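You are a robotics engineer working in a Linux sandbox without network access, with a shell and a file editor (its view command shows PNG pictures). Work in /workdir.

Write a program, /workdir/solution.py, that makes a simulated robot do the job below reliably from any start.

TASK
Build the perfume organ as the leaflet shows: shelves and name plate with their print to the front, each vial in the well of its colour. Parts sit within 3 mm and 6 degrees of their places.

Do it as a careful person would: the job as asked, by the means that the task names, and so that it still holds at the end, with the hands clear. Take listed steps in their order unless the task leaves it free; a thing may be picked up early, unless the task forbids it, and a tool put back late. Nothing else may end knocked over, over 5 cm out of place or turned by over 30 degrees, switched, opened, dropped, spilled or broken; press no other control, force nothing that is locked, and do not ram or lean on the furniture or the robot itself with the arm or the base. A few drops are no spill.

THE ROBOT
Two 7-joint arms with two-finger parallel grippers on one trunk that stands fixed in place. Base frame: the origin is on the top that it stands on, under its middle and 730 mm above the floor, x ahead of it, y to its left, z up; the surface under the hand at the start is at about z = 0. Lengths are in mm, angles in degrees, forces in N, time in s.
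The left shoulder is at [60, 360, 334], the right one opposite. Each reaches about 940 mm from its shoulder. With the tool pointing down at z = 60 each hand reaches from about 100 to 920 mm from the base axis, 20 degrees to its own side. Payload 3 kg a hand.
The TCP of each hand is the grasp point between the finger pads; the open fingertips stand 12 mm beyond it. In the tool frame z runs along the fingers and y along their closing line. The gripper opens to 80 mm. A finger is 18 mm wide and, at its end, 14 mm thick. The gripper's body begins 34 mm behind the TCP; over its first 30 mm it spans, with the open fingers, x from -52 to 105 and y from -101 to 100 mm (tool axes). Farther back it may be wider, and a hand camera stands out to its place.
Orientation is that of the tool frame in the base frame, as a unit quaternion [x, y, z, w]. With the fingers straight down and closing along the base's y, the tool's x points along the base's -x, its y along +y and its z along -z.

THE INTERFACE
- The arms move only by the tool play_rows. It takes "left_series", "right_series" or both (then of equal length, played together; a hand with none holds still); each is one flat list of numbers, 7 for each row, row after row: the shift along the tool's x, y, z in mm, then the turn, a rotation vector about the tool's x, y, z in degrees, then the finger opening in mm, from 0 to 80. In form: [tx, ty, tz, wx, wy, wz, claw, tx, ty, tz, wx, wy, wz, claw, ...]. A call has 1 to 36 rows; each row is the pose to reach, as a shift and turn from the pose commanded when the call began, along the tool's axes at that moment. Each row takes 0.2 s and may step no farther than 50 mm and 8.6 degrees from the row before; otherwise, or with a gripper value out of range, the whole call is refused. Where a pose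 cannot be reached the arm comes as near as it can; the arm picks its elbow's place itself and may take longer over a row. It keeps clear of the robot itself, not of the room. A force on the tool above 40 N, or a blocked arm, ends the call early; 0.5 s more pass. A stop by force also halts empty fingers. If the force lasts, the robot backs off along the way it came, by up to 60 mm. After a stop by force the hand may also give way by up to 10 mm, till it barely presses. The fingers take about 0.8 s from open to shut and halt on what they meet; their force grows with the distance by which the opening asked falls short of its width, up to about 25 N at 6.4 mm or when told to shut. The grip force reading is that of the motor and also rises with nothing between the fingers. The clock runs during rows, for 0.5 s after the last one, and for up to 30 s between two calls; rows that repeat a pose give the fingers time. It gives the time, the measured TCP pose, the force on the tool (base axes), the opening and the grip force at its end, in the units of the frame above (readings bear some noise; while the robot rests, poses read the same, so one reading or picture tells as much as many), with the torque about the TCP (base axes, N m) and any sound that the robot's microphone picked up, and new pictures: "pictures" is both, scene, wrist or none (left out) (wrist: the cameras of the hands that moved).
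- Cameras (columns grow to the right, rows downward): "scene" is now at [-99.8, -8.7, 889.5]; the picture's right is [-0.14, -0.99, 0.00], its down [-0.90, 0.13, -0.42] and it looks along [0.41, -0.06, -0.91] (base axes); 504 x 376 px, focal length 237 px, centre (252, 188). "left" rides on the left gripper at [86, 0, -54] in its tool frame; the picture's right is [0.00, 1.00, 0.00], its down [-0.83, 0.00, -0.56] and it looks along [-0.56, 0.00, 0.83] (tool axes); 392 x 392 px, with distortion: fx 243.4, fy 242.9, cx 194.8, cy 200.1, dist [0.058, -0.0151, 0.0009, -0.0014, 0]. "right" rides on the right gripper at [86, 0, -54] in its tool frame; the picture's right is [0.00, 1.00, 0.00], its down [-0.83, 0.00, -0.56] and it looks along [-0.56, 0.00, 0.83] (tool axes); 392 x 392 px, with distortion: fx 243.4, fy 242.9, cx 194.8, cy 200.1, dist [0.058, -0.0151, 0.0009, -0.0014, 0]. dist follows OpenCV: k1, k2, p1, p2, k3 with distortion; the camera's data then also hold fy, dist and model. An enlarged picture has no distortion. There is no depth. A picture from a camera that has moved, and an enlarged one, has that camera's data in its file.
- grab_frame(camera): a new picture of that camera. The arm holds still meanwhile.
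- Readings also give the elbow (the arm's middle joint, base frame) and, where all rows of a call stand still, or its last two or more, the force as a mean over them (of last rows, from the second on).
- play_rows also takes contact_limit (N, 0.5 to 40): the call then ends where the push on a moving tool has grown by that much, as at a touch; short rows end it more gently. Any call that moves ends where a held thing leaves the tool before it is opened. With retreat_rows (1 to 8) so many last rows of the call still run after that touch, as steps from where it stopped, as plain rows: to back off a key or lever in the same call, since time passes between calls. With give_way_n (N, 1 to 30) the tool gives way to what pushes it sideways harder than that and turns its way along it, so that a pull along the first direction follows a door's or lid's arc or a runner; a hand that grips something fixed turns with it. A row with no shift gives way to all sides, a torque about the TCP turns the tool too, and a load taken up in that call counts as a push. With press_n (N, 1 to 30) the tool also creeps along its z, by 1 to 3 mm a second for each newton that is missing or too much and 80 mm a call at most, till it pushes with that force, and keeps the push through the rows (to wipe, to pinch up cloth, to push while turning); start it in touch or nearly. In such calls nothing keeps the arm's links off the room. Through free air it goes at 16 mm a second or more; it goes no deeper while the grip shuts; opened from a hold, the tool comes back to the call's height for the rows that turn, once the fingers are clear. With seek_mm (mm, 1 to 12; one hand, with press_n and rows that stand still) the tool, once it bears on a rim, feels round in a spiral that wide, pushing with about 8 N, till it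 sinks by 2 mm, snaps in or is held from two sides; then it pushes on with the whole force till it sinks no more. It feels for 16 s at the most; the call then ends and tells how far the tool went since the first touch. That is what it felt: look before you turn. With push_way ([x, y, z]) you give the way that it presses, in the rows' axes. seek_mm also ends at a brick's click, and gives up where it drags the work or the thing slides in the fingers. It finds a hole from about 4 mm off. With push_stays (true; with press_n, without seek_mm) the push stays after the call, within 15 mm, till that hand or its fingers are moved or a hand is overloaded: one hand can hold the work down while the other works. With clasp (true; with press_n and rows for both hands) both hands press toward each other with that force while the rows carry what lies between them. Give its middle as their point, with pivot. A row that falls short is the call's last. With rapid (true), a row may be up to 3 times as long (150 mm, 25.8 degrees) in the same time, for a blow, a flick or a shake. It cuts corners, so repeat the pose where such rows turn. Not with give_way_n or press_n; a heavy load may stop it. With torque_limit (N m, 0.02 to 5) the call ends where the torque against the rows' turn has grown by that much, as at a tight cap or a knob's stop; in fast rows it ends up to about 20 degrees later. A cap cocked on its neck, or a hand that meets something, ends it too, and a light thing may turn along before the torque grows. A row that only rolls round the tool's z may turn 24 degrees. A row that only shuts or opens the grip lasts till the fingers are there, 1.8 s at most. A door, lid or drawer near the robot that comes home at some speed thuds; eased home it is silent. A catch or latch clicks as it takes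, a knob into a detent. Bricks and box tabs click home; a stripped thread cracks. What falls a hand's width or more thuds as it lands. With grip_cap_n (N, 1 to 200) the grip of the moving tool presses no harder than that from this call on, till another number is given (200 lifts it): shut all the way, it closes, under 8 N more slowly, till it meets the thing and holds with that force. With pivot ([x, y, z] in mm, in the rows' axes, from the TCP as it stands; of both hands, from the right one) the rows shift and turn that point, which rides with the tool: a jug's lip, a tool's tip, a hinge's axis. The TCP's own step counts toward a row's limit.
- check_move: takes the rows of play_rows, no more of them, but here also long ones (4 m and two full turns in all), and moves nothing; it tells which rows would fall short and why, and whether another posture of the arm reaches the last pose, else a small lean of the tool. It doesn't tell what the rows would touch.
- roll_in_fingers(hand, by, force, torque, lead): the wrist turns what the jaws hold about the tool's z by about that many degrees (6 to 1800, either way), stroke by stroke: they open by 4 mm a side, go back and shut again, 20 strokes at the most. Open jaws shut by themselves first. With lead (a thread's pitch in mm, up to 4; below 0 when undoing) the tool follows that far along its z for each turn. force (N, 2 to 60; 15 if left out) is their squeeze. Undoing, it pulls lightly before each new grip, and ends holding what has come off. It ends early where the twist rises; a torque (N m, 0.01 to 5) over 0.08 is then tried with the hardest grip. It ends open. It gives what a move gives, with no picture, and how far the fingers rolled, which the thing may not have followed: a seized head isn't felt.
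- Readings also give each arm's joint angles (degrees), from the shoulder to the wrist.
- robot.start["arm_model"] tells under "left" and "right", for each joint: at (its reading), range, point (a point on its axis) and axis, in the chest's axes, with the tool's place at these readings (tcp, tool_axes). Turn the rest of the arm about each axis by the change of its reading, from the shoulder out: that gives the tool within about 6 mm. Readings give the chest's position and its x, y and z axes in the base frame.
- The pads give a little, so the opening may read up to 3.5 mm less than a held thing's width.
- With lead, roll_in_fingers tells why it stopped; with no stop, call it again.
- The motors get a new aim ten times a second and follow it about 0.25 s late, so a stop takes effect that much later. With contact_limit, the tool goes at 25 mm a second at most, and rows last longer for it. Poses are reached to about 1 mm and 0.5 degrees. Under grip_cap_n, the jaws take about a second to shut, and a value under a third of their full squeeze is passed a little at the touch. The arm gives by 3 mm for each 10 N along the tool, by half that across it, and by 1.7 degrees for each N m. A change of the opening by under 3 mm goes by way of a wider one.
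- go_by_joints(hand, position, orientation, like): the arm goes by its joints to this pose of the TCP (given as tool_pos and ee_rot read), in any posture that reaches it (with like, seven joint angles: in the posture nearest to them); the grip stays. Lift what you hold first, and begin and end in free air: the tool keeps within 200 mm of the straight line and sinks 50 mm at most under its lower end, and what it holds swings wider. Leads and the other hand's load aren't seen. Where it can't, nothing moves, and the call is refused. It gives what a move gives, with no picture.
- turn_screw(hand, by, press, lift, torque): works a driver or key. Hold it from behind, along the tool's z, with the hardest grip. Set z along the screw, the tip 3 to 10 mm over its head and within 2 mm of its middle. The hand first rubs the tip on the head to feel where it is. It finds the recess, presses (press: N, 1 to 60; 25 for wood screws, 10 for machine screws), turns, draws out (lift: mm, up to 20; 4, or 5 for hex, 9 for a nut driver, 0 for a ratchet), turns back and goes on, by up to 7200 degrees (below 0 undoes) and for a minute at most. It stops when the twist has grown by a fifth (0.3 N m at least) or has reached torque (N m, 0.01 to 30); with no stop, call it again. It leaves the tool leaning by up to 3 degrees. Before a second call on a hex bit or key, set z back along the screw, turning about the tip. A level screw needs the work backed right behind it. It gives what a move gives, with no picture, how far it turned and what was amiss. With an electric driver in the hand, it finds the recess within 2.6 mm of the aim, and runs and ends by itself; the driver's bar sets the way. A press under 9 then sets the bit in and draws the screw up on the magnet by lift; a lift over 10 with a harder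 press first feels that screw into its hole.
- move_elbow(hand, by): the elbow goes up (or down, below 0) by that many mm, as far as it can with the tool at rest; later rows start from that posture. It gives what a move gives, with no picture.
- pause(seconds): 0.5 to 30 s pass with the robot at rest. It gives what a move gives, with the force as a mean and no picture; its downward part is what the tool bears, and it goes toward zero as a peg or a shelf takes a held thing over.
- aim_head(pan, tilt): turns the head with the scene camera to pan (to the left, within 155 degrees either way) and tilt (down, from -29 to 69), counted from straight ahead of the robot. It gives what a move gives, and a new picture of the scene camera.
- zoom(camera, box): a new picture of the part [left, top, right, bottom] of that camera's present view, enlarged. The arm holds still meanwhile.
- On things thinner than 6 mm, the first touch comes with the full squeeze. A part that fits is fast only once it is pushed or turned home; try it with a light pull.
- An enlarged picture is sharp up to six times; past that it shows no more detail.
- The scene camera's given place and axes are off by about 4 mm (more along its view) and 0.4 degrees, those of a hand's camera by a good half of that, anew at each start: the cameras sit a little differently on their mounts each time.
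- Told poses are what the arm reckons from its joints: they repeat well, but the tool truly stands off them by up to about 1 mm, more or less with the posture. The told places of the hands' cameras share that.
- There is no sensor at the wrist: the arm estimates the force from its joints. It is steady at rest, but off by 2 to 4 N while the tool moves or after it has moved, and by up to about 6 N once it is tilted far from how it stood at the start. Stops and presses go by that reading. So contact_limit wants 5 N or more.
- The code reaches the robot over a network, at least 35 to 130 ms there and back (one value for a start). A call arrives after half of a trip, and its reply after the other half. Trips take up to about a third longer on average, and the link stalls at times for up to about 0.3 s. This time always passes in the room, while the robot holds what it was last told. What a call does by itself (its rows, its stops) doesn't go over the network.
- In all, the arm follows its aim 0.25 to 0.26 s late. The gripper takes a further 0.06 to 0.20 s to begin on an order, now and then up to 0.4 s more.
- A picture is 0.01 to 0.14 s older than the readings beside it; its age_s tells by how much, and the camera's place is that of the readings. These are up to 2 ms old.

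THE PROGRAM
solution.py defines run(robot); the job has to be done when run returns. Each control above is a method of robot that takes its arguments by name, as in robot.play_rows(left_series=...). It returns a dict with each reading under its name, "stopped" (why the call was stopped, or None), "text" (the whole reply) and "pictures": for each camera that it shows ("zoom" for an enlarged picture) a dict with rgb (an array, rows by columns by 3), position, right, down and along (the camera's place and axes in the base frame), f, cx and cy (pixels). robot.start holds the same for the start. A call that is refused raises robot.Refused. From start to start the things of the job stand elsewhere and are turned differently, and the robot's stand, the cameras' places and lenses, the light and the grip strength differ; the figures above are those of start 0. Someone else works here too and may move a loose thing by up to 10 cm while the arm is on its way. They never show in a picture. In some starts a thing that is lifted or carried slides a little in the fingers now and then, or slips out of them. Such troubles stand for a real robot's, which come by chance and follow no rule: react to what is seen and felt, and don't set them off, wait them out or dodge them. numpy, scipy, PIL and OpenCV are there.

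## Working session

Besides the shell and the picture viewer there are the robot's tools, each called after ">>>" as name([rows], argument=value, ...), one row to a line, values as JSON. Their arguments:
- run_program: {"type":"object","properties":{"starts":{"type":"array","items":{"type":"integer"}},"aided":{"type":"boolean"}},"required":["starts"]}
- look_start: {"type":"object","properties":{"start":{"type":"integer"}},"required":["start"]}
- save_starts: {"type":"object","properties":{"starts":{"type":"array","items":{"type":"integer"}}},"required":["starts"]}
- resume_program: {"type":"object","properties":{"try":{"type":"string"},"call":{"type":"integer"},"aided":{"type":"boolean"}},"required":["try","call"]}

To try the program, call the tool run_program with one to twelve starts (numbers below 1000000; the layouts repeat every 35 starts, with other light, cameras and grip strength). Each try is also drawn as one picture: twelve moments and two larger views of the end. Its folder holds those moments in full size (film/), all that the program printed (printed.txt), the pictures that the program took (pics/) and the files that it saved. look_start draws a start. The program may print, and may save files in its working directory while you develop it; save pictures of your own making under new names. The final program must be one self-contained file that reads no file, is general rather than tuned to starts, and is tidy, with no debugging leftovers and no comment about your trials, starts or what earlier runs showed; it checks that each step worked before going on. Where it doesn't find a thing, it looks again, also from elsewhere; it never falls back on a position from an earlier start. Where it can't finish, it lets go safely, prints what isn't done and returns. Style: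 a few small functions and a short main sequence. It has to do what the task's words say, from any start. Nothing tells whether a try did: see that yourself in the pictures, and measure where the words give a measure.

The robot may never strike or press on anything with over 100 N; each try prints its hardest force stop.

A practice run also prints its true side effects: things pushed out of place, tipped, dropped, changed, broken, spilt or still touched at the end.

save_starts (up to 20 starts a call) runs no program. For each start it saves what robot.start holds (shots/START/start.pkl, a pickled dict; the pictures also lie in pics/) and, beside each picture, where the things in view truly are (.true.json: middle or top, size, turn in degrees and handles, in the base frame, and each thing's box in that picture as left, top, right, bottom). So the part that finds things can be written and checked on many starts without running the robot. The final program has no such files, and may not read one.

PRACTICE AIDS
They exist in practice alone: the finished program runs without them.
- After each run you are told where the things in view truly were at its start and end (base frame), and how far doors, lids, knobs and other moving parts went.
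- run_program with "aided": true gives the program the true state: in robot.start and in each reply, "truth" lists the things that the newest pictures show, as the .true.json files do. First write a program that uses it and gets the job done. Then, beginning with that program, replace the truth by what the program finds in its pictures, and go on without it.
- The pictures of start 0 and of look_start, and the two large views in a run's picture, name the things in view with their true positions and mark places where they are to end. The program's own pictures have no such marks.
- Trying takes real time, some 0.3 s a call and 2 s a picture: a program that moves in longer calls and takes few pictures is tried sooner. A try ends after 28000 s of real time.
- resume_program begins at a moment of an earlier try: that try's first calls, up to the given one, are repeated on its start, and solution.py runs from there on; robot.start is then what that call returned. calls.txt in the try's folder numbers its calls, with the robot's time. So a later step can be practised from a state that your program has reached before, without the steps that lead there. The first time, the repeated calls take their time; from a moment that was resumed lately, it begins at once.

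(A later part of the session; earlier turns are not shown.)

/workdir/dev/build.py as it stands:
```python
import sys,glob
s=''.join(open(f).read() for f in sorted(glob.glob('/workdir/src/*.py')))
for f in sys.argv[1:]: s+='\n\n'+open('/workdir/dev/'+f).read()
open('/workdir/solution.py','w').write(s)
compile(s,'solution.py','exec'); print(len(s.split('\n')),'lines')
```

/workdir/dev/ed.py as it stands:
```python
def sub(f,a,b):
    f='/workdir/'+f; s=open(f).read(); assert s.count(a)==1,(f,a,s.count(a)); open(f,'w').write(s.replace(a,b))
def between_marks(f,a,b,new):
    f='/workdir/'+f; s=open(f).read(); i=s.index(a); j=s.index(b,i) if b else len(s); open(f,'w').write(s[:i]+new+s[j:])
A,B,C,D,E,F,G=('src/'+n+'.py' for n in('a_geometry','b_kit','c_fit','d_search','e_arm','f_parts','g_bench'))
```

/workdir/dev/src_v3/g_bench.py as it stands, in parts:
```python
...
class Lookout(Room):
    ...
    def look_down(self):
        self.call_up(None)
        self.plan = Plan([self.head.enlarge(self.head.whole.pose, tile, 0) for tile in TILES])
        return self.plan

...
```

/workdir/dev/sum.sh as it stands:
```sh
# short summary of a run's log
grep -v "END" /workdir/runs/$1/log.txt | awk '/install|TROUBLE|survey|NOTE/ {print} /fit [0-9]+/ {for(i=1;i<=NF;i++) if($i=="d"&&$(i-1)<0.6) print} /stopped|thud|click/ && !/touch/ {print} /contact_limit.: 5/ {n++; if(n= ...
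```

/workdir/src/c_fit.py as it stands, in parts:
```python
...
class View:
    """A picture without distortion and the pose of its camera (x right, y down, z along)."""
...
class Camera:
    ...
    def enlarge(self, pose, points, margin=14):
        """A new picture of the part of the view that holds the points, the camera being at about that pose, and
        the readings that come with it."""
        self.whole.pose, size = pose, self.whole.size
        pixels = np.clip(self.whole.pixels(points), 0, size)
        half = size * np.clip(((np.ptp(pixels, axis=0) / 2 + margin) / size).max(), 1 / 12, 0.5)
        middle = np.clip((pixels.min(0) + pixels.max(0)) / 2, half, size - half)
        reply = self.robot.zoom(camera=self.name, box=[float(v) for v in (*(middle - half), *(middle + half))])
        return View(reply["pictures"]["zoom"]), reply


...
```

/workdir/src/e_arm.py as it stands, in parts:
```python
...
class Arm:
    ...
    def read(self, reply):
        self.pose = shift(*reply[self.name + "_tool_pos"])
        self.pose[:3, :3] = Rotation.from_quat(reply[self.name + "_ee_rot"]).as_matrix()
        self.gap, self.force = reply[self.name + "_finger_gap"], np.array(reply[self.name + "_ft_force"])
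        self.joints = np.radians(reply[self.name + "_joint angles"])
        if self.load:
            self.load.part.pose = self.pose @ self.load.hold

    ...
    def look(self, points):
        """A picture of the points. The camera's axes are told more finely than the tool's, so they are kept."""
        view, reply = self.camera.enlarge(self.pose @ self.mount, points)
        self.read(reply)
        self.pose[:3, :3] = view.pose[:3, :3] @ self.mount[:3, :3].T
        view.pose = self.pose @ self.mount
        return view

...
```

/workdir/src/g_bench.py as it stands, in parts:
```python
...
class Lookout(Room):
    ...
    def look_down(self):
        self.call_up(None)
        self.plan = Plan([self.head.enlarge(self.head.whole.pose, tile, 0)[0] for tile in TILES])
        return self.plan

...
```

```bash
cd /workdir/dev; grep -n -A22 "def look" src_v3/e_arm.py; cat ../runs/034_start5/calls.txt | cut -c1-200; cat t37.py t39.py | head -70
```

```text
166:    def look(self, points):
167-        view = self.camera.enlarge(self.pose @ self.mount, points)
168-        self.pose = view.pose @ inv(self.mount @ self.camera.correction)
169-        return view
170-
171-    def calibrate(self):
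172-        """Finds how the camera truly sits on the hand, from where the finger pads show."""
173-        self.grip(70.0)
174-        pads = pad_shape(self.gap)
175-        views = [self.look(carry(self.pose, corners * 1.1)) for corners in np.split(pads.corners, 2)]
176-        for view in views:
177-            view.pose = self.pose @ self.mount
178-        seen, share = fit(pads, self.pose, views, spread(2.5, 0.03))
179-        if share > 0.4:
180-            self.camera.correction = inv(seen @ self.mount) @ self.pose @ self.mount
1 1.1 s aim_head
2 1.3 s check_move
3 6.3 s play_rows
4 7.5 s play_rows
5 7.6 s zoom
from lib import *
for k in (16,20):
    d=replay('033_start12',k); v=d['views'][0]
    s=Scan(d['shape'],d['guess'],v,d['solids'],15)
    print(k,len(s.at),s.scale,brief(d['guess']),np.sqrt(np.diag(d['doubt'])))
    lat=np.abs(s.slopes[:,0])>0.7*s.scale
    for name,m in (('outer',lat&(s.local[:,0]>110)),('slot',lat&(s.local[:,0]>85)&(s.local[:,0]<110)),('pend',lat&(s.local[:,0]<85))):
        if m.any():
            xs=np.arange(-4,4.1,.5); idx=np.clip(np.rint(xs[:,None]*s.slopes[m,0]).astype(int)+s.reach,0,2*s.reach)
            print(name,m.sum(),np.unique(s.local[m][:,[0,2]].round(1),axis=0).tolist(),(s.contrast[m][np.arange(m.sum()),idx].mean(1)*100).round().astype(int))
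from lib import *
ims=[]
for run,k in (('033_start12',16),('033_start16',12),('033_start16',44),('033_start7',24)):
    d=replay(run,k); p,s=fit(d['shape'],d['guess'],d['views'],d['doubt'],d['solids']); o=d['result'][0]
    for n,q in (('old',o),('new',p),('guess',d['guess'])):
        sc=[Scan(d['shape'],q,v,d['solids'],0) for v in d['views']]
        print(run,k,n,brief(q),sum(len(s.at) for s in sc),'score %.1f'%sum(s.agreement(np.zeros((1,6)),0.3)[0] for s in sc if len(s.at)))
    ims.append(cv2.resize(draw(d['views'][0],[(d['shape'],p)],d['solids']),(560,560)))
cv2.imwrite('m.png',np.vstack([np.hstack(ims[:2]),np.hstack(ims[2:])])[...,::-1])
```

```bash
cd /workdir/dev; python3 - <<'E'
from ed import *
sub(E,"""        view, reply = self.camera.enlarge(self.pose @ self.mount, points)
        self.read(reply)
""","""        self.read(self.robot.pause(seconds=0.5))
        view = self.camera.enlarge(self.pose @ self.mount, points)
""")
sub(C,"""the camera being at about that pose, and
        the readings that come with it.\"\"\"""","""the camera being at about that pose.\"\"\"""")
sub(C,"""return View(reply["pictures"]["zoom"]), reply""","""return View(reply["pictures"]["zoom"])""")
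sub(G,"tile, 0)[0] for","tile, 0) for")
E
grep -n "enlarge" ../src/*.py *.py | grep -v "^e3\|^e[0-9]" | cut -c1-150; cd ..; python3 dev/build.py log.py
```

```text
../src/c_fit.py:36:    def enlarge(self, pose, points, margin=14):
../src/e_arm.py:173:        view = self.camera.enlarge(self.pose @ self.mount, points)
../src/g_bench.py:123:        self.plan = Plan([self.head.enlarge(self.head.whole.pose, tile, 0) for tile in TILES])
feas3.py:20:    V=[View(p) for p in pickle.load(open(f'/workdir/runs/010_start{s}/S.pkl','rb'))['survey']]; b.head.enlarge=lambda pose,pts,m: V[int(pt
1367 lines
```

>>> run_program(starts=[7])

```text
start 7: the program ran to its end; ended at 1153 s after 869 calls; force stops 0; side effects: none; picture: runs/035_start7/film.png
truly, at the start (base frame, mm): organ base middle [321.0, -7.0, 8.0], turned 83.0 degrees; stepped side middle [373.0, -337.0, 52.0], turned -90.0 degrees; stepped side middle [373.0, -383.0, 52.0], turned -90.0 degrees; green organ shelf middle [351.0, 341.0, 20.0], turned -93.0 degrees; black essence vial middle [445.0, -234.0, 43.0], turned -90.0 degrees; red essence vial middle [301.0, -179.0, 43.0], turned -90.0 degrees; blue essence vial middle [373.0, -289.0, 43.0], turned -90.0 degrees; pink organ shelf middle [417.0, 267.0, 20.0], turned -91.0 degrees; pink essence vial middle [445.0, -179.0, 43.0], turned -90.0 degrees; purple essence vial middle [301.0, -289.0, 43.0], turned -90.0 degrees; white essence vial middle [373.0, -234.0, 43.0], turned -90.0 degrees; cream organ shelf middle [224.0, 281.0, 16.0], turned -81.0 degrees; yellow essence vial middle [373.0, -179.0, 43.0], turned -90.0 degrees; orange essence vial middle [445.0, -289.0, 43.0], turned -90.0 degrees; green essence vial middle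 [301.0, -234.0, 43.0], turned -90.0 degrees; name plate middle [487.0, 265.0, 21.0], turned -91.0 degrees
truly, at the end (base frame, mm): organ base middle [321.0, -7.0, 8.0], turned 83.0 degrees; stepped side middle [317.0, 90.0, 54.0], turned 83.0 degrees; stepped side middle [293.0, -99.0, 54.0], turned 83.0 degrees; green organ shelf middle [349.0, -10.0, 40.0], turned 83.0 degrees; black essence vial middle [342.0, -66.0, 72.0], turned 90.0 degrees; red essence vial middle [349.0, -10.0, 72.0], turned 83.0 degrees; blue essence vial middle [356.0, 45.0, 72.0], turned 69.0 degrees; pink organ shelf middle [305.0, -5.0, 68.0], turned 83.0 degrees; pink essence vial middle [298.0, -61.0, 100.0], turned 83.0 degrees; purple essence vial middle [305.0, -6.0, 100.0], turned 83.0 degrees; white essence vial middle [312.0, 51.0, 100.0], turned 94.0 degrees; cream organ shelf middle [261.0, 0.0, 96.0], turned 82.0 degrees; yellow essence vial middle [254.0, -56.0, 128.0], turned 89.0 degrees; orange essence vial middle [261.0, 0.0, 128.0], turned 83.0 degrees; green essence vial middle [269.0, 55.0, 128.0], turned 82.0 degrees; name plate middle [393.0, -16.0, 24.0], turned 83.0 degrees
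the rose shelf is not where it was
not done: []
```

```bash
cd /workdir; sh dev/sum.sh 035_start7 190; grep " sits " runs/035_start7/log.txt | cut -c1-100
```

```text
  26   18 #15 survey 1
  65   18 #19 install left side
 201  108 #67 install right side
 315  167 #115 install cream shelf
 342  176 #123   -> right [ 85.   0.  18.  -0.  -0. 180.] ('NOTE spot', array([ 510., -400.,    0.,   45.,    0.]))
 522  286 #205 install rose shelf
 543  301 #222   fit 52 rose shelf 0.34 d [ 0.3   1.24  0.13  0.06  0.39 -0.63] at [418.2 267.1  11.9 -91.8   0.8]
 543  301 #222 survey 2
 584  312 #229   NOTE rose shelf [416.  237.8   8.6 -92.    2. ] False
 584  312 #229 install rose shelf
 674  375 #259   fit 62 left side 0.00 d [0. 0. 0. 0. 0. 0.] at [291.8 -99.    5.6  82.7   0.4]
 704  391 #273 install teal shelf
 788  441 #307   fit 78 left side 0.00 d [-0.  0.  0. -0.  0. -0.] at [292.8 -99.8   6.1  83.    0.4]
 817  457 #321 install yellow vial
 926  521 #369 install orange vial
1025  573 #413 install green vial
1122  622 #457 install pink vial
1157  639 #476   -> left [  0.   0.  63.  -0.  -0. 110.] ('NOTE spot', array([462.,   0.,   0.,   0.,   0.]))
1294  720 #546 install purple vial
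1391  775 #591 install white vial
1491  829 #635 install black vial
1593  882 #680 install red vial
1699  939 #725 install blue vial
1814  996 #770 install name plate
1940 1059 #818 survey 3
1996 1070 #825   NOTE purple vial [306.2  -5.3  65.8  82.1   0. ] False
1996 1070 #825   NOTE white vial [313.1  50.7  66.   82.3   0.1] False
1996 1070 #825   NOTE black vial [341.4 -65.6  38.3  82.3   0.2] False
1996 1070 #825   NOTE blue vial [357.2  45.2  38.   82.5   0.1] False
1996 1070 #825   NOTE name plate [393.5 -16.6   7.   82.5   2.7] False
1996 1070 #825 install purple vial
2042 1111 #833 install white vial
2057 1122 #842 install black vial
2067 1127 #850 install blue vial
2076 1133 #858 install name plate
 201  108 #67   sits [ 0.88 -1.04 -1.76 -0.23 -0.18  0.07]
 315  167 #115   sits [ 0.81  0.86 -0.09 -0.11  0.01  0.19]
 522  286 #205   sits [-0.45 -0.54  1.18 -0.5   0.44 -0.2 ]
 704  391 #273   sits [-0.23 -0.35  0.5  -0.61 -0.06 -0.08]
 817  457 #321   sits [ 0.09 -0.58  0.05 -0.6   0.25  0.03]
 926  521 #369   sits [-0.76 -0.6  -0.19  0.33  0.06 -0.02]
1025  573 #413   sits [-0.7  -0.04  0.94  0.32 -0.02 -0.01]
1122  622 #457   sits [-0.59 -0.32 -0.38  0.24  0.01 -0.02]
1294  720 #546   sits [ 0.18 -1.25  0.37  0.31  0.19 -0.01]
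1391  775 #591   sits [-0.66 -1.05 -0.07  0.5   0.14 -0.01]
1491  829 #635   sits [-0.08 -0.02  0.25  0.3  -0.08 -0.02]
1593  882 #680   sits [-0.18  0.75  0.24  0.68 -0.09 -0.01]
1699  939 #725   sits [ 0.08  0.18  0.46  0.37 -0.12 -0.01]
1814  996 #770   sits [-0.26 -0.24  0.38  0.12 -0.26 -0.01]
1940 1059 #818   sits [ 0.08 -1.03 -0.06  2.55  0.66  0.23]
2042 1111 #833   sits [-0.42  0.04  0.38  0.13 -0.01 -0.01]
2057 1122 #842   sits [-0.4   1.05  0.6   0.36 -0.03 -0.01]
2067 1127 #850   sits [-0.26  1.25  0.04  0.1  -0.16 -0.01]
2076 1133 #858   sits [-0.59  1.13  0.39  0.13 -0.27 -0.01]
2089 1142 #866   sits [ 0.31 -1.21 -0.38  2.12  0.53  0.28]
```

View /workdir/runs/035_start7/film.png

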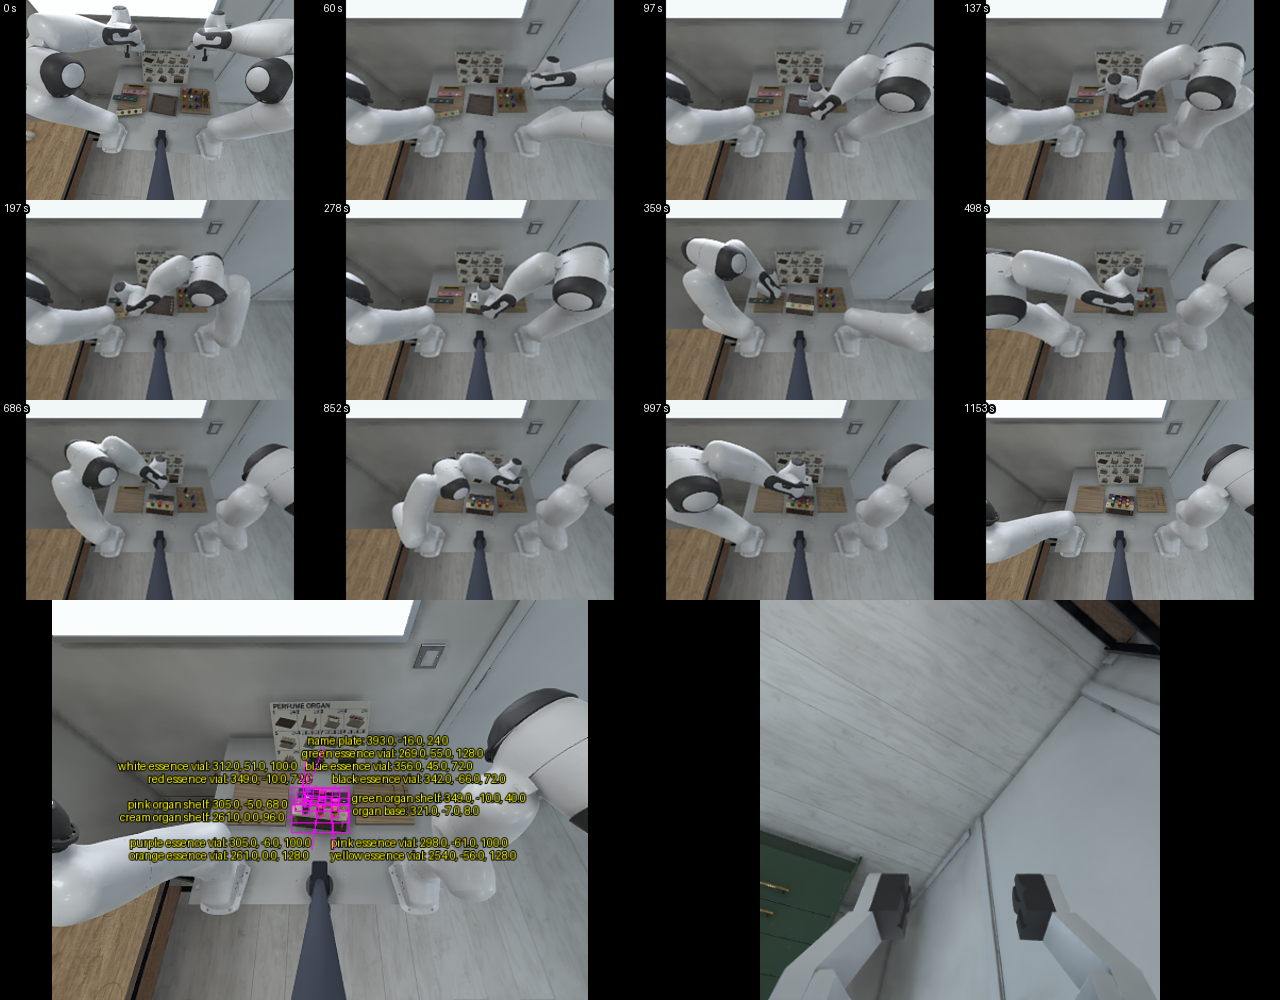

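```bash
cd /workdir/runs; for r in 033_* 035_*; do echo $r $(stat -c %y $r/fit001.jpg | cut -c12-19) $(stat -c %y $r/log.txt | cut -c12-19) $(tail -1 $r/log.txt | cut -c1-18); done; nproc; sed -n '/install orange/,/install green/p' 035_start7/log.txt | cut -c1-150
```

```text
033_start11 00:53:12 01:09:49 1143 406 #375 PRI
033_start12 00:52:58 01:16:21 1534 854 #642 PRI
033_start15 00:53:19 01:19:54 1746 962 #655 PRI
033_start16 00:53:25 01:18:46 1653 972 #693 PRI
033_start5 00:53:27 01:09:59 1126 574 #355 PRI
033_start7 00:53:08 01:08:55 1089 538 #353 PRI
035_start7 02:02:55 02:36:05 2102 1153 #869 PRI
2
 926  521 #369 install orange vial
 926  521 #369 route orange vial
 931  521 #371   -> left [  0.   0.  63.  -0.   0. -90.] 
 935  526 #373     l 11  [434.1, -320.4, 156.2] gap 33.9 F [0.2, -0.2, -0.8]  err [0.  0.3 0.3]  [53, 55, 14, 60, -13, 66, 66]
 938  529 #377     l 3  [435.9, -249.7, 155.7] gap 33.9 F [0.9, 1.2, 1.1]  err [ 1.2  1.  -0.3]  
 941  530 #379   fit 99 orange vial 0.90 d [ 3.53 10.29  1.07 -0.02  0.05 -0.01] at [ 444.8 -289.2    9.   -90.5    0.2]
 942  530 #381 pick left orange vial
 944  532 #383     l 3  [443.2, -289.9, 117.9] gap 33.9 F [2.2, 0.9, -0.6]  err [-1.3 -0.5  0.9]  
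 946  533 #385   fit 100 orange vial 0.95 d [ 0.08 -0.49  0.4  -0.16  0.03 -0.  ] at [ 444.4 -289.3    9.4  -90.5    0.1]
 948  535 #386     l 5  [444.5, -290.0, 85.8] gap 33.9 F [1.0, 0.3, 0.1]  err [ 0.2 -0.5 -0.6]  
 951  537 #387     l 7 {'contact_limit': 7} [444.6, -289.4, 72.2] gap 33.9 F [-0.1, -0.1, -0.1]  err [ 0.3  0.  -0.2]  
 953  538 #388     l 2  [444.7, -289.4, 72.2] gap 20.0 F [0.1, -0.1, -0.1]  err [ 0.2  0.  -0.1]  
 957  540 #389     l 7  [444.7, -289.5, 102.2] gap 20.0 F [0.7, 0.8, -1.4]  err [ 0.1 -0.1 -0.1]  
 957  540 #389 put left
 975  549 #392     l 6  [260.6, 0.5, 226.6] gap 20.0 F [0.0, 0.3, 0.0]  err [-0.4 -0.4 -0.2]  [33, -16, 29, 151, 11, 43, -135]
 979  550 #394   fit 101 organ 0.92 d [-0.77  0.16 -0.01 -0.08 -0.53 -0.08] at [321.   -7.    0.   82.2   0.5]
 980  550 #394   fit 102 cream shelf 0.97 d [-0.08  0.12 -0.44 -0.07  0.05  0.15] at [261.1   0.3  87.6  82.    0.2]
 985  552 #396   fit 103 orange vial 0.99 d [-0.23 -0.08 -0.03  0.15  0.04 -0.  ] at [261.3   0.5 163.9  81.9   0.3]
 985  552 #396   fit 104 orange vial 0.99 d [-0.23 -0.08 -0.    0.19  0.04  0.  ] at [261.3   0.5 163.9  81.9   0.3]
 986  552 #396   fit 105 orange vial 0.99 d [-0.23 -0.09  0.02  0.2   0.04  0.  ] at [261.3   0.5 164.   81.9   0.3]
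 991  555 #397     l 10 {'contact_limit': 10} [260.4, 0.4, 180.5] gap 20.0 F [0.8, 1.6, -0.3]  err [ 0.1 -0.1  0.1]  
 996  556 #399   fit 106 organ 0.90 d [ 0.01  0.45 -0.05  0.06 -0.46 -0.07] at [320.5  -7.   -0.   82.1   0.5]
 996  556 #399   fit 107 cream shelf 0.83 d [ 0.08 -0.25 -0.04 -0.04  0.03  0.07] at [260.9   0.5  87.5  82.    0.2]
1002  559 #401   fit 108 orange vial 0.99 d [ 0.02 -0.03  0.05  0.04 -0.02 -0.  ] at [261.2   0.4 117.6  81.9   0.3]
1002  559 #401   fit 109 orange vial 0.99 d [ 0.02 -0.04  0.06  0.05 -0.02  0.  ] at [261.2   0.4 117.6  81.9   0.3]
1002  559 #401   fit 110 orange vial 1.00 d [ 0.02 -0.04  0.06  0.05 -0.02  0.  ] at [261.2   0.4 117.6  81.9   0.3]
1006  561 #402     l 5 {'contact_limit': 10} [260.1, 0.9, 169.3] gap 20.0 F [0.7, 0.9, -0.8]  err [0.1 0.1 0.1]  
1013  565 #403     l 16 {'contact_limit': 5} [260.1, 0.2, 157.3] gap 20.0 F [1.3, 0.4, -0.4] stopped in row 16 (left hand): touch err [ 0.1 -0.6  2.6]
1015  566 #404     l 2  [260.1, 0.2, 157.2] gap 34.0 F [0.9, 0.6, -1.3]  err [ 0.   0.  -0.1]  
1017  568 #405     l 6  [260.0, 0.6, 187.2] gap 34.0 F [0.8, 0.4, -1.1]  err [ 0.1  0.4 -0. ]  
1019  569 #407     l 3  [264.6, 35.1, 241.0] gap 34.0 F [1.1, 0.4, 0.0]  err [-0.2 -0.3 -0.3]  
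1023  572 #411     l 3  [254.7, -34.0, 241.0] gap 34.0 F [0.8, 0.5, 0.1]  err [-0.6 -0.1 -0.2]  
1025  573 #413   fit 111 orange vial 0.94 d [-0.7  -0.04  0.94  0.32 -0.02 -0.01] at [260.9  -0.2  94.5  82.    0.1]
1025  573 #413   fit 112 orange vial 0.93 d [-0.69 -0.25 -9.22  0.01 -0.04 -0.01] at [261.1  -0.2  94.3  82.    0.2]
1025  573 #413   sits [-0.7  -0.04  0.94  0.32 -0.02 -0.01]
1025  573 #413 install green vial
```

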